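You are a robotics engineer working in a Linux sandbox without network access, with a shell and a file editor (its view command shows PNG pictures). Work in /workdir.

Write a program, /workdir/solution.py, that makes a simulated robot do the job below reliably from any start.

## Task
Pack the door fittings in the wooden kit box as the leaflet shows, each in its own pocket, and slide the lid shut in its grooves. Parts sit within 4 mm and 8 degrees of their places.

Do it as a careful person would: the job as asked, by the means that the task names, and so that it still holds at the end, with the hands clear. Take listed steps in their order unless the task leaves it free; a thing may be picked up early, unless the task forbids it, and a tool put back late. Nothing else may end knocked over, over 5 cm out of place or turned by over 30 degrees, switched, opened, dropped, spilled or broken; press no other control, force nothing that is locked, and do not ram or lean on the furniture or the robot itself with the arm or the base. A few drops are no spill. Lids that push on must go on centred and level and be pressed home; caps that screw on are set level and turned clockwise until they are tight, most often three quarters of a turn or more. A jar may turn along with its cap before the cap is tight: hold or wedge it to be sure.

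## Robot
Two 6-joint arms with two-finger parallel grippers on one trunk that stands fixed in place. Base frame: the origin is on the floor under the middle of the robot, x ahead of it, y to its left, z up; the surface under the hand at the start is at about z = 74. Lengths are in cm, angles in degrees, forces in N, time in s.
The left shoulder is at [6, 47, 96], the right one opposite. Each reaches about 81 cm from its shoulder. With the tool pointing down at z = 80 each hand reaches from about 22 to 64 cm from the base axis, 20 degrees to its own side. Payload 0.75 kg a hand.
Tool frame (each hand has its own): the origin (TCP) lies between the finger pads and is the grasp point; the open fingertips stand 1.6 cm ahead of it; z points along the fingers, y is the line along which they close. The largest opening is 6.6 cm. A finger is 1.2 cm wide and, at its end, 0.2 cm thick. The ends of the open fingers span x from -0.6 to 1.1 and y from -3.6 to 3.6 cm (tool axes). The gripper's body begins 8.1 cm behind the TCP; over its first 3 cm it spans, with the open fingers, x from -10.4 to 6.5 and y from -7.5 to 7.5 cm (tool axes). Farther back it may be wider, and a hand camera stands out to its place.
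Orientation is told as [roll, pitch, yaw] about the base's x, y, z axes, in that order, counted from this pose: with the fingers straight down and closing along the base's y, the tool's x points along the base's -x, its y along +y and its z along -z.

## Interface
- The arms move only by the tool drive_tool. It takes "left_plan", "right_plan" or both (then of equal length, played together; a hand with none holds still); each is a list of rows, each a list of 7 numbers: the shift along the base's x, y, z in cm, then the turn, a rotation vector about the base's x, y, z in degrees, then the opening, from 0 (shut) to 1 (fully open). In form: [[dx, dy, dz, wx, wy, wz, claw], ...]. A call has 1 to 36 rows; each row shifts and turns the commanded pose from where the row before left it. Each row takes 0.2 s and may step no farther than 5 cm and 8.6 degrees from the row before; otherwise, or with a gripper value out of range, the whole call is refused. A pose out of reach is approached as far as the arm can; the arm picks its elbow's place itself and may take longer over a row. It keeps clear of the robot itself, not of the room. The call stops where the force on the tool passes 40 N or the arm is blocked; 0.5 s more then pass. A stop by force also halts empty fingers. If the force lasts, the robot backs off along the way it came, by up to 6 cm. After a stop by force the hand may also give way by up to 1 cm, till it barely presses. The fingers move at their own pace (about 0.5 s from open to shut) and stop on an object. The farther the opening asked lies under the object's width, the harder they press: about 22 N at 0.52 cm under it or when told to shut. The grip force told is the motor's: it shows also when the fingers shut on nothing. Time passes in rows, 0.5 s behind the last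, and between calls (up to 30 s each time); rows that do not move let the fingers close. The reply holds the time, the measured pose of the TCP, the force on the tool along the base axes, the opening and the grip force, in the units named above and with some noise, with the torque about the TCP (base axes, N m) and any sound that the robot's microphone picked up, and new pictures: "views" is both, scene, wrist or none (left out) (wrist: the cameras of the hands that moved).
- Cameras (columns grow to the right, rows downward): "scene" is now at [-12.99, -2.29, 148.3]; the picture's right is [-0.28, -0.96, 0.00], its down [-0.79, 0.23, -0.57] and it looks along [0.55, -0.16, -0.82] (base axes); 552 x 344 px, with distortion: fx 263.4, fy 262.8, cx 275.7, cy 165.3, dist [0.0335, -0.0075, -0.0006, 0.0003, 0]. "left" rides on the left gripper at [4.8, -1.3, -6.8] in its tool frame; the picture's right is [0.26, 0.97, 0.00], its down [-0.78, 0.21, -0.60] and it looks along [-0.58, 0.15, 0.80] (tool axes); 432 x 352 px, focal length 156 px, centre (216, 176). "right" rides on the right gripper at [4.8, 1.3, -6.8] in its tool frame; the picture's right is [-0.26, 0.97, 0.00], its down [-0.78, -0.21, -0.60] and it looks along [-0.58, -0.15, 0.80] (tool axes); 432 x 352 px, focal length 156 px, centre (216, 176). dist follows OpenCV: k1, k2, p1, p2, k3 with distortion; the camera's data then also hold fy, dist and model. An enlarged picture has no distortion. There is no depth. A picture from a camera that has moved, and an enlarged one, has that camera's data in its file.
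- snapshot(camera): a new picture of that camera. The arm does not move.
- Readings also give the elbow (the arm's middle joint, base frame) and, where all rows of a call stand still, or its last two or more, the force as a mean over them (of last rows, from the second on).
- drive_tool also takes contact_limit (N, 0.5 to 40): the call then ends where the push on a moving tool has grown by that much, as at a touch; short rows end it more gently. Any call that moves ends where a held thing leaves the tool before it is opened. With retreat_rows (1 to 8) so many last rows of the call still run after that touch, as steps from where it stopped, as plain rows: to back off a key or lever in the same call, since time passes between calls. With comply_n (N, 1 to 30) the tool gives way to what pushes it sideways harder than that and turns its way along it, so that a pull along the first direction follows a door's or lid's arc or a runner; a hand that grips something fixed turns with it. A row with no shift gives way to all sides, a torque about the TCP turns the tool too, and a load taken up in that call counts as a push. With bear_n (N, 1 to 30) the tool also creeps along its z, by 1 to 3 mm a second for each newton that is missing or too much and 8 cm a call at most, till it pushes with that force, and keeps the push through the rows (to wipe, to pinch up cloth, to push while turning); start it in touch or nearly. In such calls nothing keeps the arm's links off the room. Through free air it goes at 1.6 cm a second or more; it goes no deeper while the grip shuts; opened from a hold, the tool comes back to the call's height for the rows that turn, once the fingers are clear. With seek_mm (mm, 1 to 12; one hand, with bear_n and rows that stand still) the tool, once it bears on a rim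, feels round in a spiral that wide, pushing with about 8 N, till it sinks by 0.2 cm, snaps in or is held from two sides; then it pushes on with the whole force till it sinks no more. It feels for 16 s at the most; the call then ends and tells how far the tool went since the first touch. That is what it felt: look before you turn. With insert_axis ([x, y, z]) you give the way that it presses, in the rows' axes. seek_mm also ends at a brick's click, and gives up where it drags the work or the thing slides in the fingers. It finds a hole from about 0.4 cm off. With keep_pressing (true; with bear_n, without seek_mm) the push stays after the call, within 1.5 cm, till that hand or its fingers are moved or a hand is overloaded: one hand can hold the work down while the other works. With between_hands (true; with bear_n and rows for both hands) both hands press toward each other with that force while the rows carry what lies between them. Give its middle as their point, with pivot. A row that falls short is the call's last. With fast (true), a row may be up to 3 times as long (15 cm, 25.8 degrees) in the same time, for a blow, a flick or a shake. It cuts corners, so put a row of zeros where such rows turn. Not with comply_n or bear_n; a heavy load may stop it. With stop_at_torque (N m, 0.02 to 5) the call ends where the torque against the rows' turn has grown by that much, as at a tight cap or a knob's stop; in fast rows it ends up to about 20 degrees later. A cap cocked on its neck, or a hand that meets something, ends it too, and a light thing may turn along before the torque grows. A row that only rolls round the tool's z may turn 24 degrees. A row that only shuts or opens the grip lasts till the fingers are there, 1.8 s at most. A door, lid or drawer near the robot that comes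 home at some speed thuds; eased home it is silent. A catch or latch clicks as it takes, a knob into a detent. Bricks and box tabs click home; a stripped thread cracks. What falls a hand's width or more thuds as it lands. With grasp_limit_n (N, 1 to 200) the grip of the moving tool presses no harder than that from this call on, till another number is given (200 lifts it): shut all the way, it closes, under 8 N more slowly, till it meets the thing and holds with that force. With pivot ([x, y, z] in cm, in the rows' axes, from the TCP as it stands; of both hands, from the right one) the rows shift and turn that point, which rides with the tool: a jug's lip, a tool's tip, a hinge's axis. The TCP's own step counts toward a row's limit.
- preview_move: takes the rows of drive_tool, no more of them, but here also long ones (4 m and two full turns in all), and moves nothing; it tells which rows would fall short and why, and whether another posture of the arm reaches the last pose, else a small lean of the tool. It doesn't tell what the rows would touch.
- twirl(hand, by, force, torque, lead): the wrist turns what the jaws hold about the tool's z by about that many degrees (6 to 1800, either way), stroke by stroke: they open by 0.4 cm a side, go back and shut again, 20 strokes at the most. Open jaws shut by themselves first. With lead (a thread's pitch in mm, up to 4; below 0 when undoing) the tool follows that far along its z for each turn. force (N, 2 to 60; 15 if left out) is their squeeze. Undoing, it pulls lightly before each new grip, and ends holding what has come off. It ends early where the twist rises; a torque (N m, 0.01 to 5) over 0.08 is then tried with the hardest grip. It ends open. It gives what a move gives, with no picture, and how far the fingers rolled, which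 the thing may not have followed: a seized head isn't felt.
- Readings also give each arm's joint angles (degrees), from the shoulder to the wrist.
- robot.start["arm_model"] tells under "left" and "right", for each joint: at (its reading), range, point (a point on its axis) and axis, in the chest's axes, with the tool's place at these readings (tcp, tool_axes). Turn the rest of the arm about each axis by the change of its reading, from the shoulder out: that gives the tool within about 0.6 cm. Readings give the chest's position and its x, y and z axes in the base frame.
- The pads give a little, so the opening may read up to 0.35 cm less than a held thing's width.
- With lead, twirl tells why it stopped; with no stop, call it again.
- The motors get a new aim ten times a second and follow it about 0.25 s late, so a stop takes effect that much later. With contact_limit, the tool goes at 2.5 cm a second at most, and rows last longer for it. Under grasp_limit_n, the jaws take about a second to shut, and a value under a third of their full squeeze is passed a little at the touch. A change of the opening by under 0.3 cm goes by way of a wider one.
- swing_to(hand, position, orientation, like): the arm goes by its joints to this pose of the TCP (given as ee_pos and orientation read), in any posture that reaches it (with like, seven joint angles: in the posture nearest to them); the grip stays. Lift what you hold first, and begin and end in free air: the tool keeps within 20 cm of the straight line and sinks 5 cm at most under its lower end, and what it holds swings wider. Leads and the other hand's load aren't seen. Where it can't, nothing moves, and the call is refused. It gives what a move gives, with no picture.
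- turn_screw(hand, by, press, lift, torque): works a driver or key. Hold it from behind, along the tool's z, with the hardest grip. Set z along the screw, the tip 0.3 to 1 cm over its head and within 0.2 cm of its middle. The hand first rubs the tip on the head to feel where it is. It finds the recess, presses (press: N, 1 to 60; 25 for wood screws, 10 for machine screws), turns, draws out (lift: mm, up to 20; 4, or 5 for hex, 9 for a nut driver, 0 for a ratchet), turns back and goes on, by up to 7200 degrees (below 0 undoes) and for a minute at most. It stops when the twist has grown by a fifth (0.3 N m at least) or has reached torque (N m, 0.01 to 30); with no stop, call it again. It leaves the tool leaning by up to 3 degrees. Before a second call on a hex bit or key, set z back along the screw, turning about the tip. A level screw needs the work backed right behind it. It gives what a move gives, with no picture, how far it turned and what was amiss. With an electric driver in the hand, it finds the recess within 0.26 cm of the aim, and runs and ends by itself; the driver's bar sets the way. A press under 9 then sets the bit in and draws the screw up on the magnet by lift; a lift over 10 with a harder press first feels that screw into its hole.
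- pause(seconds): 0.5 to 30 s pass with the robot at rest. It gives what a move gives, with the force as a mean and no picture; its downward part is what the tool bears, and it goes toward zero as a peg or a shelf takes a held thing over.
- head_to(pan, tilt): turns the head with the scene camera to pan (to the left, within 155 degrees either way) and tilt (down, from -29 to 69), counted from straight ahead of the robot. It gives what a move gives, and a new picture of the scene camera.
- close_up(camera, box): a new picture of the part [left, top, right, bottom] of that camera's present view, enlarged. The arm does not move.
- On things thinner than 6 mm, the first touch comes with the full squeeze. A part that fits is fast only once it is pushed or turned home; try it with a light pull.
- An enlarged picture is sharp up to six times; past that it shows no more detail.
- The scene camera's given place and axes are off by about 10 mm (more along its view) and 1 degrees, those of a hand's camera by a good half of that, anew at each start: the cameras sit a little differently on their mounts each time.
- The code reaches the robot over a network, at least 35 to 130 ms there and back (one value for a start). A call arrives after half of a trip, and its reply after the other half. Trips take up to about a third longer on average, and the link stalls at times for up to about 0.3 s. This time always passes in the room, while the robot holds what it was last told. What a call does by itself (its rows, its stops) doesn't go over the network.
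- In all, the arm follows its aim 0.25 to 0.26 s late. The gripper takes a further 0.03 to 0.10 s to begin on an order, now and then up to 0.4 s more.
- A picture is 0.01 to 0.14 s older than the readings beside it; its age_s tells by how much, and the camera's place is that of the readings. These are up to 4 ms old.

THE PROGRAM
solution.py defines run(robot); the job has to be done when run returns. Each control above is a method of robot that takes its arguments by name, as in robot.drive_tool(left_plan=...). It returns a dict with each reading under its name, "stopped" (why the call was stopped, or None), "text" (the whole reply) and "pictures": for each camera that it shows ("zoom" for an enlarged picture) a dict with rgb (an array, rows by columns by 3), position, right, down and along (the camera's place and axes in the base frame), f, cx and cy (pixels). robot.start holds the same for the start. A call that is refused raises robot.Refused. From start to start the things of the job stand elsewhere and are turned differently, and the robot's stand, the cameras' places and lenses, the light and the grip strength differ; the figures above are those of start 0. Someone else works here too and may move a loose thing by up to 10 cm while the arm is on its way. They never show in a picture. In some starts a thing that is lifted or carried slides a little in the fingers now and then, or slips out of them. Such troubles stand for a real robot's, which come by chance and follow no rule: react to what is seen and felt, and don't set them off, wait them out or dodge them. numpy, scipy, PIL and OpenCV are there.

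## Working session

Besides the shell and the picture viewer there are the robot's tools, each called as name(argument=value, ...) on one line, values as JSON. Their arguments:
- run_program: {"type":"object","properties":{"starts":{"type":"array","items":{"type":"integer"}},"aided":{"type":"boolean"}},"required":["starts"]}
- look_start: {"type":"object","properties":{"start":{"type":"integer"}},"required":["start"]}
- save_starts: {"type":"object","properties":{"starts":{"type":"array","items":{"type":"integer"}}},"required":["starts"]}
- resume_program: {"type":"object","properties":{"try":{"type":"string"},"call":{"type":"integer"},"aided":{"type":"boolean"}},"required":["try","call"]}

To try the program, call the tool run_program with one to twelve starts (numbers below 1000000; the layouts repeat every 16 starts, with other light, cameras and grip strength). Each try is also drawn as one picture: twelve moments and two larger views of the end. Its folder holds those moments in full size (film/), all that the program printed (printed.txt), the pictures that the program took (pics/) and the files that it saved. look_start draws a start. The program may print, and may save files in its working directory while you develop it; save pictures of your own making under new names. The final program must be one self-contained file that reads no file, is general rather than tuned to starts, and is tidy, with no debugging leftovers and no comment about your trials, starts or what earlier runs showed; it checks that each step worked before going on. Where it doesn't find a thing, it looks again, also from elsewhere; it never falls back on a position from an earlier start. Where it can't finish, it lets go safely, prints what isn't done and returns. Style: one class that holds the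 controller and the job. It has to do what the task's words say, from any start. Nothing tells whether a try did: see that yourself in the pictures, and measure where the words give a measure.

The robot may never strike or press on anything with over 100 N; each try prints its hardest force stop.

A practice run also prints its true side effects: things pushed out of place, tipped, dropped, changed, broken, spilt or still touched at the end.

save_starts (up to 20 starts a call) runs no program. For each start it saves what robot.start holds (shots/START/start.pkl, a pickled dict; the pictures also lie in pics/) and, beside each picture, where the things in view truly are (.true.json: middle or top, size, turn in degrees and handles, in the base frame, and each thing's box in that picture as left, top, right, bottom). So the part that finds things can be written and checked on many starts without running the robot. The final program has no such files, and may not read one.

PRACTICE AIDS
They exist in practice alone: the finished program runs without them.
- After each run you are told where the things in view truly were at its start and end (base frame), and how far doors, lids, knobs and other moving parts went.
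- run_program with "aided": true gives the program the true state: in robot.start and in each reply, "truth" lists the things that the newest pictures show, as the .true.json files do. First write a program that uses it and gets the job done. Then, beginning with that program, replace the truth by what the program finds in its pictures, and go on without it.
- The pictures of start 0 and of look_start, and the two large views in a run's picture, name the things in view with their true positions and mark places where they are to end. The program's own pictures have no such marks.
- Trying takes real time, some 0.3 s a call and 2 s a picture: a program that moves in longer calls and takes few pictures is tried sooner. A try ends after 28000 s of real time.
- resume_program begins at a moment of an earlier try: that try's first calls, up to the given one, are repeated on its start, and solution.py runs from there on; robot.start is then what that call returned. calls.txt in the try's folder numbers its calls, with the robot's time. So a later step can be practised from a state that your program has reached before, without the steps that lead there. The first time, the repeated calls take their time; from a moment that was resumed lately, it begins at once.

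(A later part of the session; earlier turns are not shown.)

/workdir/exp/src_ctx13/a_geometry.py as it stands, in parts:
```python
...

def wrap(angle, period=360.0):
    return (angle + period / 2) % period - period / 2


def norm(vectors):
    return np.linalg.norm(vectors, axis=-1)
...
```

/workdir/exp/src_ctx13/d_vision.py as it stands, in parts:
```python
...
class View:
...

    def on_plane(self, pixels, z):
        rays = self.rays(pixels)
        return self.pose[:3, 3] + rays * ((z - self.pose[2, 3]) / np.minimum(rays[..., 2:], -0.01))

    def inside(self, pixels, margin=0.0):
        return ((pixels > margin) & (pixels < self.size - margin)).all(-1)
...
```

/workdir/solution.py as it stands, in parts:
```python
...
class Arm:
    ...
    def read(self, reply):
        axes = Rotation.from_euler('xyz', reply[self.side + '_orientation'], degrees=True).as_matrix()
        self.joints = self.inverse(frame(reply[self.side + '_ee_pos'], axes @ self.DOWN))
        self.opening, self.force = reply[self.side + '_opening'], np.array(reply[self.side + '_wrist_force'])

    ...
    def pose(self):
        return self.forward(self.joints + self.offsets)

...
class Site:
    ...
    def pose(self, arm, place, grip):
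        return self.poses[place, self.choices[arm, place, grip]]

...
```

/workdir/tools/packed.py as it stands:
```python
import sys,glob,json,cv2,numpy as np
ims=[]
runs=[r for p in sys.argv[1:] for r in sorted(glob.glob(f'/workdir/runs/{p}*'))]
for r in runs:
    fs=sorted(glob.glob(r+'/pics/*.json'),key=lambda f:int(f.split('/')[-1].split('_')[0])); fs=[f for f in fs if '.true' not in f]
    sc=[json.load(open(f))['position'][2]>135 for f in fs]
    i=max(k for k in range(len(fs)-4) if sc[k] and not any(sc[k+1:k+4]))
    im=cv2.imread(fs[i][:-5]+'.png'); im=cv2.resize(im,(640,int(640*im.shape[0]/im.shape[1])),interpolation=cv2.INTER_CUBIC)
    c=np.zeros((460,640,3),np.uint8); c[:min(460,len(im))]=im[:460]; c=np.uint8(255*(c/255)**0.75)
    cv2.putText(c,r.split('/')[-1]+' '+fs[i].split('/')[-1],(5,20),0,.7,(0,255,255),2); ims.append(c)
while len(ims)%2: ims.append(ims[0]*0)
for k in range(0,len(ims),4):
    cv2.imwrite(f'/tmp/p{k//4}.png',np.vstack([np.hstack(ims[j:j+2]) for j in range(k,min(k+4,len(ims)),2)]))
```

```bash
cd /workdir && cat src/g_finding.py src/i_survey.py
```

```text
# ---------------------------------------------------------------- finding things from above

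GREY, DARK, WHITE, WOOD, YELLOW, RED, BLUE, EDGES = range(8)
MAIN_COLOURS = {BOX: WOOD, LID: WOOD, RACK: WOOD, WAX: YELLOW, DISC: WHITE,
                STOP: DARK, SPACER: DARK, SCREW: DARK, GUIDE: GREY}


def colour_of(red, green, blue):
    """Sorts shares of the table's red, green and blue into a few colours."""
    light, tint = (red + green + blue) / 3, np.log((red + 0.04) / (np.maximum(blue, 0) + 0.04))
    return np.select([(red > 1.7 * green + 0.03) & (tint > 0.5), tint > 0.8, tint > 0.27, light < 0.48,
                      tint < -0.2, light > 1.25], [RED, YELLOW, WOOD, DARK, BLUE, WHITE], GREY)


def blurred(values, weights, size):
    """The mean round each cell of those values whose weight is true."""
    step = max(1, int(size / 2))
    small = [cv2.GaussianBlur(cv2.resize(np.float32(part), None, fx=1 / step, fy=1 / step,
                                         interpolation=cv2.INTER_AREA), (0, 0), size / step)
             for part in (values * weights[..., None], weights)]
    overall = values[weights].mean(0) if weights.any() else values.mean((0, 1))
    mean = (small[0] + 1e-7 * overall) / (small[1][..., None] + 1e-7)
    return cv2.resize(np.float32(mean), weights.shape[::-1], interpolation=cv2.INTER_LINEAR)


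def grown(mask, cells):
    cells = int(round(cells))
    disk = cv2.getStructuringElement(cv2.MORPH_ELLIPSE, (2 * abs(cells) + 1,) * 2)
    return (cv2.dilate if cells > 0 else cv2.erode)(mask.astype(np.uint8), disk) > 0


def edges_of(light, faint):
    """Where the light changes by more than a faint step: vectors of nearly unit length, at twice the edge's angle."""
    down, right = np.gradient(np.float32(light))
    doubled = np.dstack([down ** 2 - right ** 2, 2 * down * right])
    return doubled / (norm(doubled) + faint ** 2)[..., None]


def patches(mask, least):
    """The connected parts of a mask that have at least a number of cells."""
    labels = ndimage.label(mask)[0]
    return mask & (np.bincount(labels.ravel()) >= least)[labels]


def hull_of(mask):
    hull = cv2.convexHull(np.argwhere(mask)[:, ::-1].astype(np.int32))
    return cv2.fillConvexPoly(np.zeros(mask.shape, np.uint8), hull, 1) > 0


class TopView(Chart):
    """A picture laid on the table's plane. Its values are colours, judged against the table nearby.

    Unknown cells tell nothing about further things: they lie off the table or show a known thing.
    """
    DOUBT = 0.35

    def __init__(self, view, low, high, cell, table=None):
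        super().__init__(low, high, cell, 0)
        self.view, self.origin, self.scene = view, view.pose[:3, 3], []
        self.points = np.dstack([self.spots(), np.full(self.values.shape, TABLE_Z)])
        pixels = view.project(self.points)
        self.shown = view.inside(pixels, 1)
        self.rgb = view.sample(pixels, cv2.GaussianBlur(view.rgb, (0, 0), 0.5)) + 1
        self.table = None if table is None else table.at(self.points) > 0
        self.find_table()
        self.cards = self.find_cards()
        self.covered = np.zeros_like(self.table)
        self.unknown = ~grown(self.table & self.shown, -0.2 / cell) | self.cards

    def find_table(self):
        """Spreads out from the commonest grey, following the light, to find the bare table."""
        x, y, _ = np.moveaxis(self.points, -1, 0)
        middle, given = (np.abs(x - 48) < 18) & (np.abs(y + 7) < 36) & self.shown, self.table is not None
        shade = np.median(self.rgb[middle & (np.ptp(self.rgb, axis=2) < 0.3 * self.rgb.mean(2))], axis=0)
        for _ in range(8):
            red, green, blue = np.moveaxis(self.rgb / shade, -1, 0)
            self.values, self.light = colour_of(red, green, blue), np.log((red + green + blue) / 3)
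            plain = (np.abs(np.log(red / blue)) < 0.11) & (np.abs(self.light) < 0.17) & self.shown
            yellow = (self.values == YELLOW) & (self.light > -0.25)
            self.line = grown(yellow & grown(yellow.sum(0, keepdims=True) * self.cell > 9, 2), 0.5 / self.cell)
            core = grown(plain | self.line, -1)
            labels = ndimage.label(core)[0]
            areas = np.r_[0, np.bincount(labels[middle], minlength=2)[1:]] * self.cell ** 2
            self.bare = grown(labels == areas.argmax(), 1)
            if not given:
                self.table = self.squared(self.bare | grown(np.isin(labels, np.flatnonzero(areas > 20)), 1))
            self.plain = grown(patches(core & self.table, 8 / self.cell ** 2), 1)
            shade = blurred(self.rgb, self.plain & ~self.line, 3.5 / self.cell)

    def squared(self, mask):
        """All behind the straight part of a mask's front edge, and right of a left edge that is square to it."""
        spots, columns, votes = self.spots(), np.flatnonzero(mask.any(0))[::4], []
        front = spots[mask.argmax(0)[columns], columns]
        for yaw in np.arange(-10, 10.1, 0.2):
            depths = front @ rot((0, 0, yaw))[:2, 0]
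            support = np.exp(-((depths[:, None] - depths) / 0.3) ** 2).sum(1)
            votes.append((support.max(), yaw, depths[support.argmax()]))
        _, yaw, edge = max(votes)
        spots = spots @ rot((0, 0, yaw))[:2, :2]
        return (spots[..., 0] >= edge - self.cell) & (spots[..., 1] <= spots[mask][:, 1].max())

    def find_cards(self):
        """Where leaflets show: they are large and white."""
        white = grown((self.values == WHITE) & self.table, 0.3 / self.cell)
        labels, count = ndimage.label(patches(white, 55 / self.cell ** 2))
        return np.any([labels < 0] + [hull_of(labels == label + 1) for label in range(count)], axis=0)

    def likeness(self, shape, pose, margin):
        """The window of cells round a thing, where it would show in them, in which colours and how light."""
        corners = carry(pose, shape.corners) - self.origin
        shadow = self.origin + corners * (TABLE_Z - self.origin[2]) / np.minimum(corners[:, 2:], -1)
        rows, columns = self.cells(np.array([shadow.min(0) - margin, shadow.max(0) + margin]))
        window = np.s_[rows[0]:rows[1] + 1, columns[0]:columns[1] + 1]
        rays = unit(self.points[window] - self.origin)
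        depth, look = cast([(shape, pose)], self.origin, rays.reshape(-1, 3))
        light, warmth = np.nan_to_num(look).T.reshape(2, *rays.shape[:2])
        colours = colour_of(light + warmth / 2, light, light - warmth / 2)
        return window, np.isfinite(depth).reshape(light.shape), colours, light

    def explain(self, shape, pose, open_topped=False, margin=1.0):
        """Takes note of a known thing. Others may still show on top of an open one."""
        window, shown, colours, _ = self.likeness(shape, pose, margin)
        explained = grown(shown, 0.35 / self.cell)
        self.covered[window] |= explained
        if open_topped:
            alike = [grown(shown & (colours == colour), 0.35 / self.cell) & (self.values[window] == colour)
                     for colour in np.unique(colours[shown])]
            explained &= np.any(alike + [~grown(shown, -0.2 / self.cell)], axis=0)
        self.unknown[window] |= explained
        self.scene.append((shape, pose))

    def evidence(self, kind):
        """For each colour that a thing may have, how far each cell speaks for it.

        Bare metal is as grey as the table, so it is known by its sharp edges.
        """
        def signs(sure, akin):
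            return np.float32(np.select([self.unknown, sure, akin], [self.DOUBT, 1.0, 0.1], -0.6))

        seen = self.values
        pale = np.isin(seen, (GREY, WHITE, BLUE))
        if kind.shape.shiny:
            fresh = ~self.unknown & ~self.line
            edges = edges_of(self.light - cv2.GaussianBlur(self.light, (0, 0), 0.4 / self.cell), 0.02)
            edges *= (pale & fresh)[..., None]
            return {GREY: np.select([norm(edges) > 0.6, fresh & np.isin(seen, (DARK, YELLOW, RED))], [1, -1]),
                    EDGES: cv2.GaussianBlur(edges, (0, 0), 1)}
        warm, dark = np.isin(seen, (WOOD, YELLOW, RED)), seen == DARK
        size = (1.4 if kind is SCREW else 3.0) / self.cell
        broad = grown(grown(grown((self.light < -0.5) & ~warm & ~self.covered & self.table, 1), -size), size + 1)
        return {GREY: signs(pale & ~self.bare, pale), WHITE: signs(seen == WHITE, pale & (self.light > 0.1)),
                DARK: signs(dark & ~broad, (self.light < np.where(seen == WOOD, -0.8, -0.4)) & ~broad),
                WOOD: signs(seen == WOOD, warm | dark),
                YELLOW: signs(seen == RED if kind is STOP else warm & ~self.bare, warm | dark)}

    def match(self, kind, pose, layers, reach):
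        """Slides a thing's likeness about a pose. Returns how well it matches at best, and where."""
        window, shown, colours, light = self.likeness(kind.shape, pose, 0.8)
        if shown.sum() < 10:
            return -1.0, pose
        pad = int(reach / self.cell)
        cells = np.ix_(*(np.clip(np.arange(part.start - pad, part.stop + pad), 0, size - 1)
                         for part, size in zip(window, self.values.shape)))

        def slid(layer, mask):
            return cv2.matchTemplate(np.float32(layer), np.float32(mask), cv2.TM_CCORR)

        main = layers[MAIN_COLOURS[kind]][cells]
        if kind.shape.shiny:
            edges = edges_of(cv2.GaussianBlur(light, (0, 0), 0.6), 0.03)
            scores = slid(layers[EDGES][cells], 1.8 * edges / norm(edges).sum()) - slid(main < 0, shown / shown.sum())
        else:
            ring = grown(shown, 0.7 / self.cell) & ~grown(shown, 0.3 / self.cell)
            scores = -0.7 * slid(main == 1, ring / max(ring.sum(), 1))
            for colour in layers.keys() & set(colours[shown]):
                scores += slid(layers[colour][cells], (shown & (colours == colour)) / shown.sum())
        best = np.unravel_index(scores.argmax(), scores.shape)
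        return scores[best], shifted(pose, (*(self.cell * (np.array(best) - pad)), 0))

    def seeds(self, kind, layers):
        """The middles of the patches that have a small thing's main colour. A large one is sought all over."""
        if not kind.small:
            return [(x, y, TABLE_Z) for x, y in ((50, -25), (50, 20), (35, -72))[:3 if kind is LID else 2]]
        size = 0.4 * kind.radius / self.cell
        soft = cv2.GaussianBlur(np.float32(layers[MAIN_COLOURS[kind]] == 1), (0, 0), size)
        peaks = (soft == ndimage.maximum_filter(soft, int(3 * size))) & (soft > (0.09 if kind is SCREW else 0.25))
        labels, count = ndimage.label(peaks)
        seeds = [self.points[part][0, 0] for part in ndimage.find_objects(labels, count)]
        return [seed for seed in seeds if seed[1] > self.low[1] + 10]

    def likely_poses(self, kind, seed, layers, rest):
        """The few poses near a seed in which a thing matches better than when it is turned a little."""
        place = self.origin + (seed - self.origin) * (1 - rest[2, 3] / (self.origin[2] - TABLE_Z))
        reach = 0.7 * kind.radius + 0.5 if kind.small else 25
        trials = [self.match(kind, flat(*place[:2], TABLE_Z, yaw) @ rest, layers, reach)
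                  for yaw in kind.yaws(rest, 15)]
        scores = np.array([score for score, _ in trials])
        peaks = np.flatnonzero((scores == ndimage.maximum_filter(scores, 3, mode='wrap'))
                               & (scores > max(scores.max() - 0.2, 0.25)))
        return [max((self.match(kind, nudged(trials[peak][1], (0, 0, 0, 0, 0, turn)), layers, 0.2 * kind.radius)
                     for turn in (0, -7, -3.5, 3.5, 7)), key=lambda trial: trial[0])
                for peak in peaks[np.argsort(-scores[peaks])][:4]]

    def ray(self, pose):
        """The way from a pose towards the camera that rises by a centimetre."""
        return (self.origin - pose[:3, 3]) / (self.origin[2] - pose[2, 3])

    def supported(self, kind, pose):
        """A pose found on the table, slid along the line of sight till it lies in view on the known things."""
        bases = [(base.shape, place) for shape, place in self.scene for base in LARGE
                 if kind.small and shape is base.shape]
        ray = self.ray(pose)
        for rise in (0, 0.6, 2.0):
            points = carry(shifted(pose, rise * ray), np.vstack([k * kind.shape.corners[::3] for k in (0.3, 0.7)]))
            tops = np.max([0 * points[:, 0]] + [piece.tops(place, points[:, :2]) for shape, place in bases
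                                                for piece in shape.pieces], 0)
            hidden = cast(bases, self.origin, unit(points - self.origin))[0] < norm(points - self.origin)
            if np.percentile(tops, 75) < TABLE_Z + rise + 0.2 and hidden.mean() < 0.75:
                return shifted(pose, ray * (1.5 if kind is SCREW and rise == 2.0 else rise))
        return None

    def fitted(self, kind, pose):
        """The pose corrected by the edges in the picture, and the share of these that was found.

        The box is sought before the camera's errors are known, so it may seem nearer, farther or tilted.
        """
        turn = 0.01 if len(kind.yaws(pose, 15)) == 1 else 5
        spread = np.diag((0.25, 0.25, 0.01, 0.01, 0.01, turn) if kind.small else (0.6, 0.6, 0.01, 0.01, 0.01, 2))
        near = [(shape, place) for shape, place in self.scene if norm(place[:3, 3] - pose[:3, 3]) < 26]
        view = self.view.around(carry(pose, kind.shape.corners))
        fit = Fit([view], kind.shape, pose, spread, near)
        if kind is BOX and fit.share < 0.7:
            spread = np.diag((0.6, 0.6, 0, 1.5, 1.5, 2))
            spread[:3, 2] = 1.5 * self.ray(pose)
            fit = Fit([view], kind.shape, pose, spread, near)
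            fit.pose = flat(*(fit.pose[:3, 3] + (TABLE_Z - fit.pose[2, 3]) * self.ray(fit.pose)), yaw_of(fit.pose))
        return fit.pose, fit.share

    def propped(self, pose):
        """The lid as it may lie on top of other things and yet show near a pose on the table, with its edges' share."""
        view, ray, best = self.view.around(carry(pose, LID.shape.corners), 60), self.ray(pose), None
        turns = [rot((*way, 0)) for tilt in (9, 22) for way in circle(0, 0, tilt, 8)]
        guesses = [shifted(pose, ray * rise) for rise in (0, 3, BOX_TOP)]
        for axes in pose[:3, :3] @ np.array(turns):
            guesses.append(frame(pose[:3, 3] - ray * (LID.shape.corners @ axes[2]).min(), axes))
        for again in (False, True, True):
            for guess in [best.pose] if again else guesses:
                spread = np.diag((1.2, 1.2, 0, 5, 5, 4))
                spread[:3, 2] = ray
                fit = Fit([view], LID.shape, guess, spread * (0.5 if again else 1), self.scene)
                if best is None or fit.share * fit.found > best.share * best.found:
                    best = fit
        return best.pose, best.share

    def hides(self, thing):
        window, shown, *_ = self.likeness(thing.kind.shape, thing.pose, 0.2)
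        return shown.sum() < 10 or self.unknown[window][shown].mean() > (0.45 if thing.kind.small else 0.8)

    def confirms(self, thing):
        """Whether a thing still lies where it was."""
        score, pose = self.match(thing.kind, thing.pose, self.evidence(thing.kind), 0.7)
        pose, share = self.fitted(thing.kind, pose)
        step = gap(pose, thing.pose)
        return score + 0.6 * share > 0.75 and share > 0.4 and norm(step[:2]) < 0.8 and abs(step[5]) < 8

    def candidates(self, kind, seed, layers, any_way_up):
        """The merits and poses of the ways in which a thing may lie near a seed."""
        poses = [(score - 0.05 * (rest is not kind.rests[0]), self.supported(kind, pose))
                 for rest in kind.rests[:None if any_way_up else 1]
                 for score, pose in self.likely_poses(kind, np.array(seed), layers, rest)]
        fits = [(score, *self.fitted(kind, pose)) for score, pose in poses if pose is not None]
        if kind is LID and fits and fits[0][0] > 0.42 and fits[0][2] < 0.7:
            pose, share = self.propped(fits[0][1])
            fits += [(self.match(kind, pose, layers, 0.3)[0] - 0.25, pose, share)] * int(share > 0.55)
        return [(score + share, pose) for score, pose, share in fits if share > 0.4]

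    def find(self, wanted, doubt, any_way_up=False):
        """Things of the kinds in a list, the clearest first. doubt tells how unlikely a kind is at a place."""
        wanted, found, trials = list(wanted), [], {}
        while wanted:
            offers = []
            for kind in dict.fromkeys(wanted):
                layers = self.evidence(kind)
                for seed in map(tuple, self.seeds(kind, layers)):
                    if (kind, seed) not in trials:
                        trials[kind, seed] = self.candidates(kind, seed, layers, any_way_up)
                    offers += [(merit - doubt(kind, pose[:3, 3]), kind, pose) for merit, pose in trials[kind, seed]]
            merit, kind, pose = max(offers, key=lambda offer: offer[0], default=(0, None, None))
            if merit < 1.2:
                break
            wanted.remove(kind)
            found.append(Thing(kind, pose))
            self.explain(kind.shape, pose, kind is RACK)
            trials = {(other, seed): trial for (other, seed), trial in trials.items()
                      if norm(seed - pose[:3, 3]) > 1.5 * (kind.radius + other.radius)}
        return found

    def heights(self):
        """A guess at the heights of what has not been explained: low things, and leaflets at the back."""
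        odd = self.table & ~grown(self.covered, 0.6 / self.cell)
        low = grown(grown(odd & ((self.values != GREY) & ~self.line | ~self.shown), -1), 1)
        labels = ndimage.label(grown(grown(low & self.shown | self.cards, 2.5 / self.cell), -2.5 / self.cell))[0]
        tall = np.any([self.cards] + [hull_of(labels == label) for label in set(labels[-1]) - {0}], axis=0)
        tall &= self.points[..., 0] > 62
        return np.select([tall & odd | tall & (self.points[..., 0] > 76), low], [25, 4], 0) + TABLE_Z

    def overview(self):
        """A sharp view of the work table, pieced together from enlarged pictures of the scene camera."""
        for arm in self.arms:
            self.park(arm)
        wide = self.panorama = View(self.robot.head_to(pan=-14, tilt=50)['pictures']['scene'])
        pixels = np.clip(wide.project(block(22, 80, -54, 50, TABLE_Z, TABLE_Z + 4)), 0, wide.size)
        (left, top), (right, bottom) = pixels.min(0), pixels.max(0)
        focal, size = 3 * wide.focal[0], 3 * wide.size
        rgb = soft = wide.redrawn(focal, size)
        columns, rows = np.linspace(left, right, 3), np.linspace(top, bottom, 3)
        for x0, x1 in zip(columns, columns[1:]):
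            for y0, y1 in zip(rows, rows[1:]):
                box = np.clip([x0 - 3, y0 - 3, x1 + 3, y1 + 3], 0, np.tile(wide.size, 2))
                reply = self.robot.close_up(camera='scene', box=[int(edge) for edge in box])
                sharp = View(reply['pictures']['zoom'], wide.pose).redrawn(focal, size)
                shown = grown(sharp[..., 0] > 0, -3)
                sharp *= blurred(soft, shown, 30) / (blurred(sharp, shown, 30) + 0.1)
                rgb = np.where(shown[..., None], sharp, rgb)
        return View({'rgb': rgb, 'f': focal, 'cx': size[0] / 2, 'cy': size[1] / 2}, wide.pose @ self.scene_error)

    def watch(self, points):
        """An enlarged view of some points from the scene camera."""
        pose = self.panorama.pose @ self.scene_error
        pixels = self.panorama.project(carry(self.panorama.pose @ inv(pose), points))
        box = np.clip(np.r_[pixels.min(0) - 7, pixels.max(0) + 7], 0, np.tile(self.panorama.size, 2))
        reply = self.robot.close_up(camera='scene', box=[int(edge) for edge in box])
        return View(reply['pictures']['zoom'], pose)

    def surroundings(self, thing):
        """The shapes and poses of all that may hide a thing from the scene camera, or stand behind it."""
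        scene = [(other.kind.shape, other.pose) for other in self.things
                 if other is not thing and norm(other.place - thing.place) < (12 if other.kind.small else 30)]
        return scene + self.left.shapes() + self.right.shapes() + [(PLATFORM, np.eye(4))]

    def measure(self, view, thing, sizes):
        """Corrects a large thing's pose from a view of the scene camera."""
        fit = Fit([view], thing.kind.shape, thing.pose, spread_about(frame(thing.place), thing.pose, sizes),
                  self.surroundings(thing))
        if fit.share < 0.45 or fit.found < (12 if fit.share > 0.8 else 40):
            raise Trouble(f'the {thing.kind.name} is not where it was')
        thing.pose = fit.pose

    def check_unmoved(self, thing):
        """Makes sure with the scene camera that a large thing still stands where it did."""
        pose, corners = thing.pose, thing.corners
        self.measure(self.watch(corners), thing, (0.6, 0.6, 0.1, 0.2, 0.2, 2))
        moved, thing.pose = norm(thing.corners - corners).max(), pose
        if moved > 0.4:
            raise Trouble(f'the {thing.kind.name} has been moved')

    def align(self, view, things):
        """Learns how the scene camera truly sits, from things whose poses the hand cameras have measured."""
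        fits = [Fit([view.around(thing.corners, 60)], thing.kind.shape, seen,
                    spread_about(view.pose, seen, (1, 1, 1.5, 1, 1, 1))) for thing, seen in things]
        floor = np.diag(np.repeat([0.05, 0.1], 3) ** 2)
        weights = [np.linalg.inv(np.linalg.cholesky(4 * np.linalg.inv(fit.information + np.eye(6)) + floor))
                   for fit in fits]

        def misses(error):
            change = view.pose @ inv(nudged(view.pose, error))
            return np.concatenate([error / 1.5] + [weight @ gap(change @ thing.pose, fit.pose)
                                                   for (thing, _), fit, weight in zip(things, fits, weights)])

        error = least_squares(misses, np.zeros(6), loss='soft_l1').x
        self.scene_error = inv(view.pose) @ nudged(view.pose, error)

    def lacking(self, kind):
        wanted = sum(other is kind for other, _ in SEATS) if kind.small else 1
        return wanted - sum(thing.kind is kind for thing in self.things)

    def doubt(self, kind, place):
        """How unlikely a thing is at a place: beyond the yellow line, far back, or where it was sought in vain."""
        beyond = max(self.border - 6 - place[1], 0) + max(place[0] - 72, 0)
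        in_vain = sum(other is kind and norm(spot - place) < 2.5 for other, spot in self.refuted)
        return (0.035 * beyond + 0.17 * in_vain) * kind.small

    def take_stock(self, top, kinds, any_way_up=False):
        """Checks the known things of some kinds against a view, and looks for those that are lacking."""
        def explain(thing):
            top.explain(thing.kind.shape, thing.pose, thing.kind is RACK or any_way_up and not thing.kind.small)

        for thing in self.things:
            if thing.kind.small <= kinds[0].small and (thing.kind not in kinds or thing.seat is not None):
                explain(thing)
        for group in [kinds] if kinds[0].small else zip(kinds):
            for thing in [thing for thing in self.things if thing.kind in group and thing.seat is None]:
                if top.hides(thing) or top.confirms(thing):
                    explain(thing)
                else:
                    self.things.remove(thing)
            self.things += top.find([kind for kind in group for _ in range(self.lacking(kind))], self.doubt, any_way_up)
        if not self.lacking(BOX):
            self.move_box(self.box.pose)

    def move_box(self, pose):
        """Takes note of where the box stands. The parts in it go along with it."""
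        self.box.pose = flat(*pose[:2, 3], TABLE_Z, yaw_of(pose))
        for thing in self.things:
            if thing.seat is not None:
                thing.pose = self.box.pose @ thing.seat

    def chart(self):
        """Maps what stands in the hands' way besides the known things."""
        for thing in self.things:
            self.whole.explain(thing.kind.shape, thing.pose)
        self.table = self.whole.with_values(self.whole.table)
        self.clutter = self.whole.with_values(self.whole.heights())
        self.clutter.values[(np.abs(self.clutter.spots()) < (PLATFORM_EDGE, 61.5)).all(-1)] = PLATFORM_TOP

    def survey(self, parts=True, any_way_up=False):
        """Takes stock of the whole table with the scene camera. Returns the view."""
        view = self.overview()
        self.whole = TopView(view, (8, -125), (90, 58), 0.25)
        if self.whole.line.any():
            self.border = np.median(self.whole.points[self.whole.line][:, 1])
        self.take_stock(self.whole, LARGE)
        if parts:
            top = TopView(view, (18, -68), (84, 52), 0.15, self.whole.with_values(self.whole.table))
            self.take_stock(top, SMALL, any_way_up)
        self.chart()
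        for kind in (BOX, LID):
            self.search(kind)
        return view

    def search(self, kind, places=None):
        """Looks down from the hands' cameras, at one place after another, till nothing of a kind is lacking."""
        everywhere = [(50, 38), (40, -6), (58, 20), (58, -30), (36, -42), (33, 22), (58, -4), (58, -50)]
        for place in places or sorted(everywhere, key=lambda place: (place[1] > 10) != (kind in (SCREW, SPACER))):
            if not self.lacking(kind):
                break
            arm = self.left if place[1] > 0 else self.right
            self.park(self.other(arm))
            middle = np.array(place[:2])
            way = unit(middle - arm.shoulder[:2])
            tool = frame((*(middle - 3 * way), 90 if kind.small else 104), tool_axes(heading(way)))
            self.travel(arm, arm.drawn_in(tool), opening=6.6, look=True)
            half, cell = (18, 0.15) if kind.small else (40, 0.25)
            top = TopView(self.look(arm), middle - (half, half + 10), middle + half, cell, self.table)
            top.explain(fingers_shape(arm.opening), arm.pose, margin=60)
            self.take_stock(top, (kind,), True)
            self.chart()
```

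```bash
cd /workdir && python3 - <<'E'
f='/workdir/src/d_vision.py'
s=open(f).read()
a='''    def on_plane(self, pixels, z):
        rays = self.rays(pixels)
        return self.pose[:3, 3] + rays * ((z - self.pose[2, 3]) / np.minimum(rays[..., 2:], -0.01))

'''
assert s.count(a)==1; open(f,'w').write(s.replace(a,''))
E
python3 tools/build.py; cp solution.py exp/final_v4.py; diff exp/final_v3.py solution.py; python3 - <<'E'
import ast
t=ast.parse(open('/workdir/solution.py').read())
st={n.attr for n in ast.walk(t) if isinstance(n,ast.Attribute) and isinstance(n.ctx,ast.Store)}
ld={n.attr for n in ast.walk(t) if isinstance(n,ast.Attribute) and isinstance(n.ctx,ast.Load)}
print('attrs never read',st-ld)
for f in ast.walk(t):
    if isinstance(f,ast.FunctionDef):
        L={n.id for n in ast.walk(f) if isinstance(n,ast.Name) and isinstance(n.ctx,ast.Load)}
        S={n.id for n in ast.walk(f) if isinstance(n,ast.Name) and isinstance(n.ctx,ast.Store)}|{a.arg for a in f.args.args}
        u=S-L-{'_','self'}
        if u: print(f.name,u)
names=[n.name for n in ast.walk(t) if isinstance(n,ast.FunctionDef)]
ldn={n.id for n in ast.walk(t) if isinstance(n,ast.Name) and isinstance(n.ctx,ast.Load)}
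print([n for n in names if n not in ld|ldn and not n.startswith('__')])
E
```

```text
2466 lines
532,535d531
<     def on_plane(self, pixels, z):
<         rays = self.rays(pixels)
<         return self.pose[:3, 3] + rays * ((z - self.pose[2, 3]) / np.minimum(rays[..., 2:], -0.01))
< 
attrs never read set()
cast {'up'}
['wrap', 'run']
```

```bash
cd /workdir && python3 - <<'E'
f='/workdir/src/a_geometry.py'
s=open(f).read()
a='''def wrap(angle, period=360.0):
    return (angle + period / 2) % period - period / 2


'''
assert s.count(a)==1; open(f,'w').write(s.replace(a,''))
E
python3 tools/build.py; cp solution.py exp/final_v4.py; diff exp/final_v3.py solution.py; python3 - <<'E'
import ast,builtins
t=ast.parse(open('/workdir/solution.py').read())
ld={n.attr for n in ast.walk(t) if isinstance(n,ast.Attribute) and isinstance(n.ctx,ast.Load)}
L={n.id for n in ast.walk(t) if isinstance(n,ast.Name) and isinstance(n.ctx,ast.Load)}
S={n.id for n in ast.walk(t) if isinstance(n,ast.Name) and isinstance(n.ctx,ast.Store)}
D={n.name for n in ast.walk(t) if isinstance(n,(ast.FunctionDef,ast.ClassDef))}|{n.arg for n in ast.walk(t) if isinstance(n,ast.arg)}|{(a.asname or a.name) for n in ast.walk(t) if isinstance(n,(ast.Import,ast.ImportFrom)) for a in n.names}
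print('never read',(S|D)-L-ld); print('undefined',L-S-D-set(dir(builtins)))
E
python3 -c "import solution; print('imports')"
```

```text
2462 lines
87,90d86
< def wrap(angle, period=360.0):
<     return (angle + period / 2) % period - period / 2
< 
< 
531,534d526
< 
<     def on_plane(self, pixels, z):
<         rays = self.rays(pixels)
<         return self.pose[:3, 3] + rays * ((z - self.pose[2, 3]) / np.minimum(rays[..., 2:], -0.01))
never read {'_', 'run'}
undefined {'trouble'}
imports
```

run_program(starts=[216,217,218,219,220,221,222,223])

```text
start 216: the program ran to its end; ended at 973 s after 420 calls; force stops 0; side effects: none; picture: runs/045_start216/film.png
truly, at the start (base frame, cm): wooden kit box middle [59.0, -6.5, 77.4], turned -85.0 degrees; sliding lid middle [37.2, -4.0, 75.2], turned -91.0 degrees; wall spacer middle [33.6, 16.6, 75.9], turned -40.0 degrees; wall spacer middle [71.1, 20.9, 75.9], turned 149.0 degrees; wall spacer middle [45.4, 18.4, 75.9], turned -1.0 degrees; wall spacer middle [39.9, 19.2, 75.9], turned -46.0 degrees; coach screw middle [29.1, 19.5, 74.6], turned 1.0 degrees; coach screw middle [64.7, 16.9, 74.6], turned 28.0 degrees; coach screw middle [46.3, 29.2, 74.6], turned 166.0 degrees; coach screw middle [33.0, 28.5, 74.6], turned -168.0 degrees; track stop middle [31.0, -23.4, 75.8], turned 19.0 degrees; track stop middle [69.3, -44.9, 75.8], turned 50.0 degrees; anti-jump disc middle [43.7, -28.5, 74.9], turned -30.0 degrees; anti-jump disc middle [46.2, -34.8, 74.9], turned 140.0 degrees; floor guide middle [64.1, -28.5, 75.7], turned -45.0 degrees; wax pot middle [28.9, -38.3, 76.3], turned 108.0 degrees
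truly, at the end (base frame, cm): wooden kit box middle [48.0, -9.1, 77.4], turned -89.0 degrees; sliding lid middle [47.6, -9.1, 80.8], turned -89.0 degrees; wall spacer middle [53.3, -2.4, 76.5], turned -100.0 degrees; wall spacer middle [53.5, -11.7, 76.5], turned -172.0 degrees; wall spacer middle [53.4, -7.0, 76.5], turned -11.0 degrees; wall spacer middle [53.2, 2.3, 76.5], turned -179.0 degrees; track stop middle [48.2, -11.8, 76.4], turned -89.0 degrees; wax pot middle [53.5, -19.0, 76.9], turned -179.0 degrees
Done: all fittings are in their pockets and the lid is shut.

start 217: the program ran to its end; ended at 843 s after 362 calls; force stops 0; side effects: none; picture: runs/045_start217/film.png
truly, at the start (base frame, cm): wooden kit box middle [58.2, 7.2, 77.4], turned -92.0 degrees; sliding lid middle [36.7, 5.4, 75.2], turned -90.0 degrees; wall spacer middle [30.9, 37.7, 75.9], turned 80.0 degrees; wall spacer middle [32.4, 31.0, 75.9], turned -169.0 degrees; wall spacer middle [64.1, 25.8, 75.9], turned -176.0 degrees; wall spacer middle [44.1, 37.8, 75.9], turned -133.0 degrees; coach screw middle [53.0, 40.0, 76.0], turned -92.0 degrees; coach screw middle [60.0, 38.9, 74.6], turned -171.0 degrees; coach screw middle [42.2, 25.7, 74.6], turned -44.0 degrees; coach screw middle [63.1, 31.2, 74.6], turned 79.0 degrees; track stop middle [72.9, -17.4, 75.8], turned -11.0 degrees; track stop middle [45.0, -19.6, 75.8], turned -51.0 degrees; anti-jump disc middle [55.3, -12.2, 74.9], turned -39.0 degrees; anti-jump disc middle [61.0, -31.5, 74.9], turned 88.0 degrees; floor guide middle [56.8, -22.0, 75.7], turned 39.0 degrees; wax pot middle [44.5, -32.0, 76.3], turned -101.0 degrees
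truly, at the end (base frame, cm): wooden kit box middle [47.8, -1.9, 77.4], turned -88.0 degrees; sliding lid middle [47.4, -1.9, 80.8], turned -88.0 degrees; wall spacer middle [52.9, 9.5, 76.5], turned -58.0 degrees; wall spacer middle [53.3, 0.4, 76.5], turned -167.0 degrees; wall spacer middle [53.4, -4.2, 76.5], turned 174.0 degrees; wall spacer middle [53.0, 5.0, 76.5], turned -158.0 degrees; coach screw middle [43.6, 9.8, 76.0], turned -88.0 degrees; coach screw middle [44.0, 1.3, 76.0], turned -88.0 degrees; track stop middle [48.4, -11.9, 76.4], turned 92.0 degrees; track stop middle [48.1, -4.5, 76.4], turned -88.0 degrees; anti-jump disc middle [42.8, -8.4, 76.1], turned 90.0 degrees; anti-jump disc middle [42.6, -3.3, 76.1], turned 119.0 degrees; floor guide middle [43.1, -13.5, 76.3], turned -88.0 degrees; wax pot middle [53.5, -11.8, 76.9], turned -40.0 degrees
Done: all fittings are in their pockets and the lid is shut.

start 218: the program ran to its end; ended at 1079 s after 465 calls; force stops 0; side effects: none; picture: runs/045_start218/film.png
truly, at the start (base frame, cm): wooden kit box middle [59.6, 6.9, 77.4], turned -96.0 degrees; sliding lid middle [36.5, 7.3, 75.2], turned -90.0 degrees; wall spacer middle [31.1, 40.8, 75.9], turned -1.0 degrees; wall spacer middle [44.7, 35.6, 75.9], turned 11.0 degrees; wall spacer middle [44.0, 29.2, 75.9], turned -8.0 degrees; wall spacer middle [37.0, 25.5, 75.9], turned 27.0 degrees; coach screw middle [31.3, 27.2, 74.6], turned -3.0 degrees; coach screw middle [55.3, 41.7, 74.6], turned 86.0 degrees; coach screw middle [35.0, 34.3, 74.6], turned -76.0 degrees; coach screw middle [61.5, 31.3, 74.6], turned -49.0 degrees; track stop middle [53.0, -13.5, 75.8], turned -121.0 degrees; track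 stop middle [68.7, -18.1, 75.8], turned -11.0 degrees; anti-jump disc middle [44.4, -29.8, 74.9], turned -13.0 degrees; anti-jump disc middle [42.5, -17.9, 74.9], turned -13.0 degrees; floor guide middle [51.8, -23.4, 75.7], turned 158.0 degrees; wax pot middle [36.5, -12.0, 76.3], turned 153.0 degrees
truly, at the end (base frame, cm): wooden kit box middle [48.9, -4.7, 77.4], turned -88.0 degrees; sliding lid middle [48.4, -4.6, 80.8], turned -88.0 degrees; wall spacer middle [54.0, 6.7, 76.5], turned -140.0 degrees; wall spacer middle [54.2, 2.1, 76.5], turned -14.0 degrees; wall spacer middle [54.3, -2.5, 76.5], turned -12.0 degrees; wall spacer middle [54.4, -7.1, 76.5], turned 27.0 degrees; coach screw middle [45.0, 1.5, 76.0], turned 91.0 degrees; coach screw middle [45.0, -1.3, 76.0], turned -88.0 degrees; coach screw middle [44.8, 7.1, 76.0], turned -88.0 degrees; coach screw middle [44.9, 4.3, 76.0], turned -88.0 degrees; track stop middle [49.1, -7.3, 76.4], turned -89.0 degrees; track stop middle [49.3, -14.5, 76.4], turned 92.0 degrees; wax pot middle [54.5, -14.5, 76.9], turned 73.0 degrees
Setback: stopped in row 19 (left hand): the held thing left the tool; the commanded pose is now the measured one
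Setback: there is no way to grip the coach screw
Setback: stopped in row 8 (left hand): the held thing left the tool; the commanded pose is now the measured one
Setback: the wall spacer is not where it was
Done: all fittings are in their pockets and the lid is shut.

start 219: the program ran to its end; ended at 929 s after 417 calls; force stops 0; side effects: none; picture: runs/045_start219/film.png
truly, at the start (base frame, cm): wooden kit box middle [61.3, 8.1, 77.4], turned -93.0 degrees; sliding lid middle [38.0, 5.5, 75.2], turned -98.0 degrees; wall spacer middle [29.3, 28.8, 75.9], turned 140.0 degrees; wall spacer middle [45.3, 25.0, 75.9], turned 97.0 degrees; wall spacer middle [35.8, 27.1, 75.9], turned 115.0 degrees; wall spacer middle [41.4, 37.3, 75.9], turned 145.0 degrees; coach screw middle [53.6, 41.5, 74.6], turned 106.0 degrees; coach screw middle [43.2, 29.9, 74.6], turned 75.0 degrees; coach screw middle [62.7, 30.7, 74.6], turned 6.0 degrees; coach screw middle [32.5, 39.1, 74.6], turned 60.0 degrees; track stop middle [57.0, -12.6, 75.8], turned -8.0 degrees; track stop middle [51.6, -23.5, 75.8], turned 44.0 degrees; anti-jump disc middle [46.5, -15.3, 74.9], turned 62.0 degrees; anti-jump disc middle [40.4, -29.8, 74.9], turned -32.0 degrees; floor guide middle [38.2, -18.3, 75.7], turned 40.0 degrees; wax pot middle [31.6, -33.3, 76.3], turned -164.0 degrees
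truly, at the end (base frame, cm): wooden kit box middle [47.9, -2.4, 77.4], turned -87.0 degrees; sliding lid middle [47.5, -2.4, 80.8], turned -87.0 degrees; wall spacer middle [53.6, -4.7, 76.5], turned 80.0 degrees; wall spacer middle [53.1, 4.5, 76.5], turned 69.0 degrees; wall spacer middle [52.9, 9.0, 76.5], turned -26.0 degrees; wall spacer middle [53.3, -0.1, 76.5], turned 136.0 degrees; coach screw middle [44.0, 0.8, 76.0], turned -87.0 degrees; coach screw middle [43.9, 3.6, 76.0], turned -88.0 degrees; track stop middle [48.6, -12.3, 76.4], turned 93.0 degrees; track stop middle [48.3, -5.0, 76.4], turned -87.0 degrees; anti-jump disc middle [43.0, -9.0, 76.1], turned 109.0 degrees; anti-jump disc middle [42.6, -3.9, 76.1], turned 7.0 degrees; floor guide middle [43.3, -14.0, 76.3], turned -87.0 degrees; wax pot middle [53.7, -12.2, 76.9], turned -89.0 degrees
Done: all fittings are in their pockets and the lid is shut.

start 220: the program ran to its end; ended at 950 s after 408 calls; force stops 0; side effects: none; picture: runs/045_start220/film.png
truly, at the start (base frame, cm): wooden kit box middle [59.5, -11.7, 77.4], turned -83.0 degrees; sliding lid middle [36.9, -10.7, 75.2], turned -91.0 degrees; wall spacer middle [35.2, 16.1, 75.9], turned 121.0 degrees; wall spacer middle [30.9, 9.8, 75.9], turned 144.0 degrees; wall spacer middle [47.3, 22.8, 75.9], turned 111.0 degrees; wall spacer middle [41.3, 8.7, 75.9], turned 110.0 degrees; coach screw middle [38.6, 23.6, 74.6], turned 89.0 degrees; coach screw middle [42.6, 15.1, 74.6], turned 70.0 degrees; coach screw middle [67.3, 12.3, 74.6], turned -48.0 degrees; coach screw middle [46.0, 27.8, 74.6], turned -88.0 degrees; track stop middle [55.8, -34.9, 75.8], turned -31.0 degrees; track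 stop middle [63.6, -40.8, 75.8], turned -102.0 degrees; anti-jump disc middle [49.3, -42.9, 74.9], turned 127.0 degrees; anti-jump disc middle [31.5, -31.3, 74.9], turned -99.0 degrees; floor guide middle [37.5, -47.1, 75.7], turned 168.0 degrees; wax pot middle [41.3, -40.8, 76.3], turned 0.0 degrees
truly, at the end (base frame, cm): wooden kit box middle [48.7, -8.5, 77.4], turned -89.0 degrees; sliding lid middle [48.3, -8.4, 80.8], turned -89.0 degrees; wall spacer middle [54.0, -1.7, 76.5], turned 64.0 degrees; wall spacer middle [54.1, -6.3, 76.5], turned 74.0 degrees; wall spacer middle [54.2, -10.9, 76.5], turned 163.0 degrees; track stop middle [48.9, -11.2, 76.4], turned -89.0 degrees; track stop middle [49.0, -18.4, 76.4], turned 91.0 degrees; floor guide middle [43.6, -19.8, 76.3], turned 91.0 degrees; wax pot middle [54.1, -18.4, 76.9], turned 68.0 degrees
Setback: there is no way to grip the coach screw
Done: all fittings are in their pockets and the lid is shut.

start 221: the program ran to its end; ended at 1126 s after 494 calls; force stops 0; side effects: none; picture: runs/045_start221/film.png
truly, at the start (base frame, cm): wooden kit box middle [54.8, 6.8, 77.4], turned -95.0 degrees; sliding lid middle [32.5, 5.1, 75.2], turned -87.0 degrees; wall spacer middle [26.7, 24.8, 75.9], turned -16.0 degrees; wall spacer middle [26.7, 33.0, 75.9], turned -55.0 degrees; wall spacer middle [32.6, 26.5, 75.9], turned -110.0 degrees; wall spacer middle [26.8, 39.0, 75.9], turned -61.0 degrees; coach screw middle [48.2, 42.6, 76.0], turned -90.0 degrees; coach screw middle [37.5, 38.3, 74.6], turned -87.0 degrees; coach screw middle [55.8, 36.5, 74.6], turned 160.0 degrees; coach screw middle [42.6, 29.7, 74.6], turned -126.0 degrees; track stop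 middle [41.7, -28.8, 75.8], turned -48.0 degrees; track stop middle [50.1, -14.1, 75.8], turned -121.0 degrees; anti-jump disc middle [29.6, -28.0, 74.9], turned 158.0 degrees; anti-jump disc middle [70.1, -19.8, 74.9], turned -106.0 degrees; floor guide middle [41.2, -17.7, 75.7], turned 92.0 degrees; wax pot middle [28.0, -19.4, 76.3], turned 145.0 degrees
truly, at the end (base frame, cm): wooden kit box middle [48.7, 0.1, 77.4], turned -90.0 degrees; sliding lid middle [48.3, 0.2, 80.8], turned -90.0 degrees; wall spacer middle [54.1, 2.2, 76.5], turned -25.0 degrees; wall spacer middle [54.2, -2.4, 76.5], turned -139.0 degrees; coach screw middle [45.0, 3.5, 76.0], turned -90.0 degrees; coach screw middle [44.9, 6.3, 76.0], turned -89.0 degrees; track stop middle [49.0, -2.6, 76.4], turned -89.0 degrees; track stop middle [49.0, -9.9, 76.4], turned 90.0 degrees; anti-jump disc middle [43.4, -1.1, 76.1], turned -178.0 degrees; anti-jump disc middle [43.5, -6.2, 76.1], turned -116.0 degrees; floor guide middle [43.6, -11.2, 76.3], turned 90.0 degrees; screw rest middle [48.3, 37.5, 75.0], turned -90.0 degrees; nylon wheel middle [29.0, -80.5, 74.9], turned -90.0 degrees; nylon wheel middle [29.8, -90.0, 74.9], turned -90.0 degrees
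Setback: stopped in row 8 (left hand): the held thing left the tool; the commanded pose is now the measured one
Setback: the coach screw does not find its pocket
Setback: the anti-jump disc is not where it was
Done: all fittings are in their pockets and the lid is shut.

start 222: the program ran to its end; ended at 1057 s after 464 calls; force stops 0; side effects: none; picture: runs/045_start222/film.png
truly, at the start (base frame, cm): wooden kit box middle [58.8, -9.5, 77.4], turned -84.0 degrees; sliding lid middle [37.3, -6.2, 75.2], turned -90.0 degrees; wall spacer middle [39.4, 13.0, 75.9], turned 75.0 degrees; wall spacer middle [41.1, 20.1, 75.9], turned -44.0 degrees; wall spacer middle [28.3, 13.6, 75.9], turned 14.0 degrees; wall spacer middle [39.6, 30.4, 75.9], turned -162.0 degrees; coach screw middle [50.7, 31.8, 74.6], turned -83.0 degrees; coach screw middle [59.8, 20.6, 74.6], turned -5.0 degrees; coach screw middle [34.0, 23.1, 74.6], turned -128.0 degrees; coach screw middle [53.2, 17.4, 76.0], turned -90.0 degrees; track stop middle [33.3, -30.6, 75.8], turned 100.0 degrees; track stop middle [48.1, -40.6, 75.8], turned -49.0 degrees; anti-jump disc middle [31.7, -41.2, 74.9], turned -166.0 degrees; anti-jump disc middle [40.0, -41.5, 74.9], turned -161.0 degrees; floor guide middle [49.8, -32.0, 75.7], turned -103.0 degrees; wax pot middle [68.5, -32.3, 76.3], turned 64.0 degrees
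truly, at the end (base frame, cm): wooden kit box middle [48.9, -7.8, 77.4], turned -86.0 degrees; sliding lid middle [48.5, -7.8, 80.8], turned -86.0 degrees; wall spacer middle [54.3, -5.5, 76.5], turned 154.0 degrees; wall spacer middle [53.6, 3.8, 76.5], turned -174.0 degrees; wall spacer middle [54.6, -10.0, 76.5], turned 95.0 degrees; coach screw middle [44.8, -1.9, 76.0], turned -86.0 degrees; coach screw middle [45.0, -4.6, 76.0], turned 94.0 degrees; coach screw middle [44.4, 3.7, 76.0], turned -86.0 degrees; coach screw middle [44.6, 0.9, 76.0], turned -86.0 degrees; track stop middle [49.8, -17.7, 76.4], turned 94.0 degrees; track stop middle [49.3, -10.5, 76.4], turned -86.0 degrees; anti-jump disc middle [44.1, -14.5, 76.1], turned -64.0 degrees; anti-jump disc middle [43.7, -9.5, 76.1], turned 138.0 degrees; floor guide middle [44.5, -19.4, 76.3], turned 94.0 degrees; wax pot middle [54.9, -17.4, 76.9], turned 51.0 degrees
Setback: the box is not where it was
Done: all fittings are in their pockets and the lid is shut.

start 223: the program ran to its end; ended at 952 s after 426 calls; force stops 0; side effects: none; picture: runs/045_start223/film.png
truly, at the start (base frame, cm): wooden kit box middle [59.7, -4.5, 77.4], turned -94.0 degrees; sliding lid middle [37.7, -6.3, 75.2], turned -90.0 degrees; wall spacer middle [43.2, 21.2, 75.9], turned -55.0 degrees; wall spacer middle [43.3, 13.7, 75.9], turned 1.0 degrees; wall spacer middle [32.5, 27.2, 75.9], turned 36.0 degrees; wall spacer middle [36.8, 20.8, 75.9], turned -116.0 degrees; coach screw middle [55.3, 28.1, 76.0], turned -94.0 degrees; coach screw middle [62.9, 14.4, 74.6], turned -79.0 degrees; coach screw middle [44.4, 30.7, 74.6], turned 72.0 degrees; coach screw middle [63.2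, 23.4, 74.6], turned 171.0 degrees; track stop middle [63.8, -43.1, 75.8], turned 149.0 degrees; track stop middle [54.7, -32.0, 75.8], turned -165.0 degrees; anti-jump disc middle [32.2, -28.0, 74.9], turned 1.0 degrees; anti-jump disc middle [45.3, -43.1, 74.9], turned 132.0 degrees; floor guide middle [50.7, -25.1, 75.7], turned 45.0 degrees; wax pot middle [69.2, -37.0, 76.3], turned -81.0 degrees
truly, at the end (base frame, cm): wooden kit box middle [48.7, -9.1, 77.4], turned -91.0 degrees; sliding lid middle [48.2, -9.0, 80.8], turned -91.0 degrees; wall spacer middle [54.3, 2.0, 76.5], turned 168.0 degrees; wall spacer middle [54.2, -7.1, 76.5], turned -10.0 degrees; wall spacer middle [54.1, -11.8, 76.5], turned -46.0 degrees; coach screw middle [45.0, 2.7, 76.0], turned -91.0 degrees; coach screw middle [45.0, -5.6, 76.0], turned -91.0 degrees; coach screw middle [45.0, 0.0, 76.0], turned -91.0 degrees; coach screw middle [45.0, -2.8, 76.0], turned -91.0 degrees; track stop middle [48.8, -18.9, 76.4], turned 89.0 degrees; track stop middle [48.8, -11.8, 76.4], turned -90.0 degrees; anti-jump disc middle [43.3, -10.2, 76.1], turned 31.0 degrees; anti-jump disc middle [43.3, -15.4, 76.1], turned 169.0 degrees; floor guide middle [43.2, -20.4, 76.3], turned -91.0 degrees; wax pot middle [53.8, -19.1, 76.9], turned -156.0 degrees
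Done: all fittings are in their pockets and the lid is shut.
```

```bash
cd /workdir && python3 tools/packed.py 045
```

```text
(no output)
```

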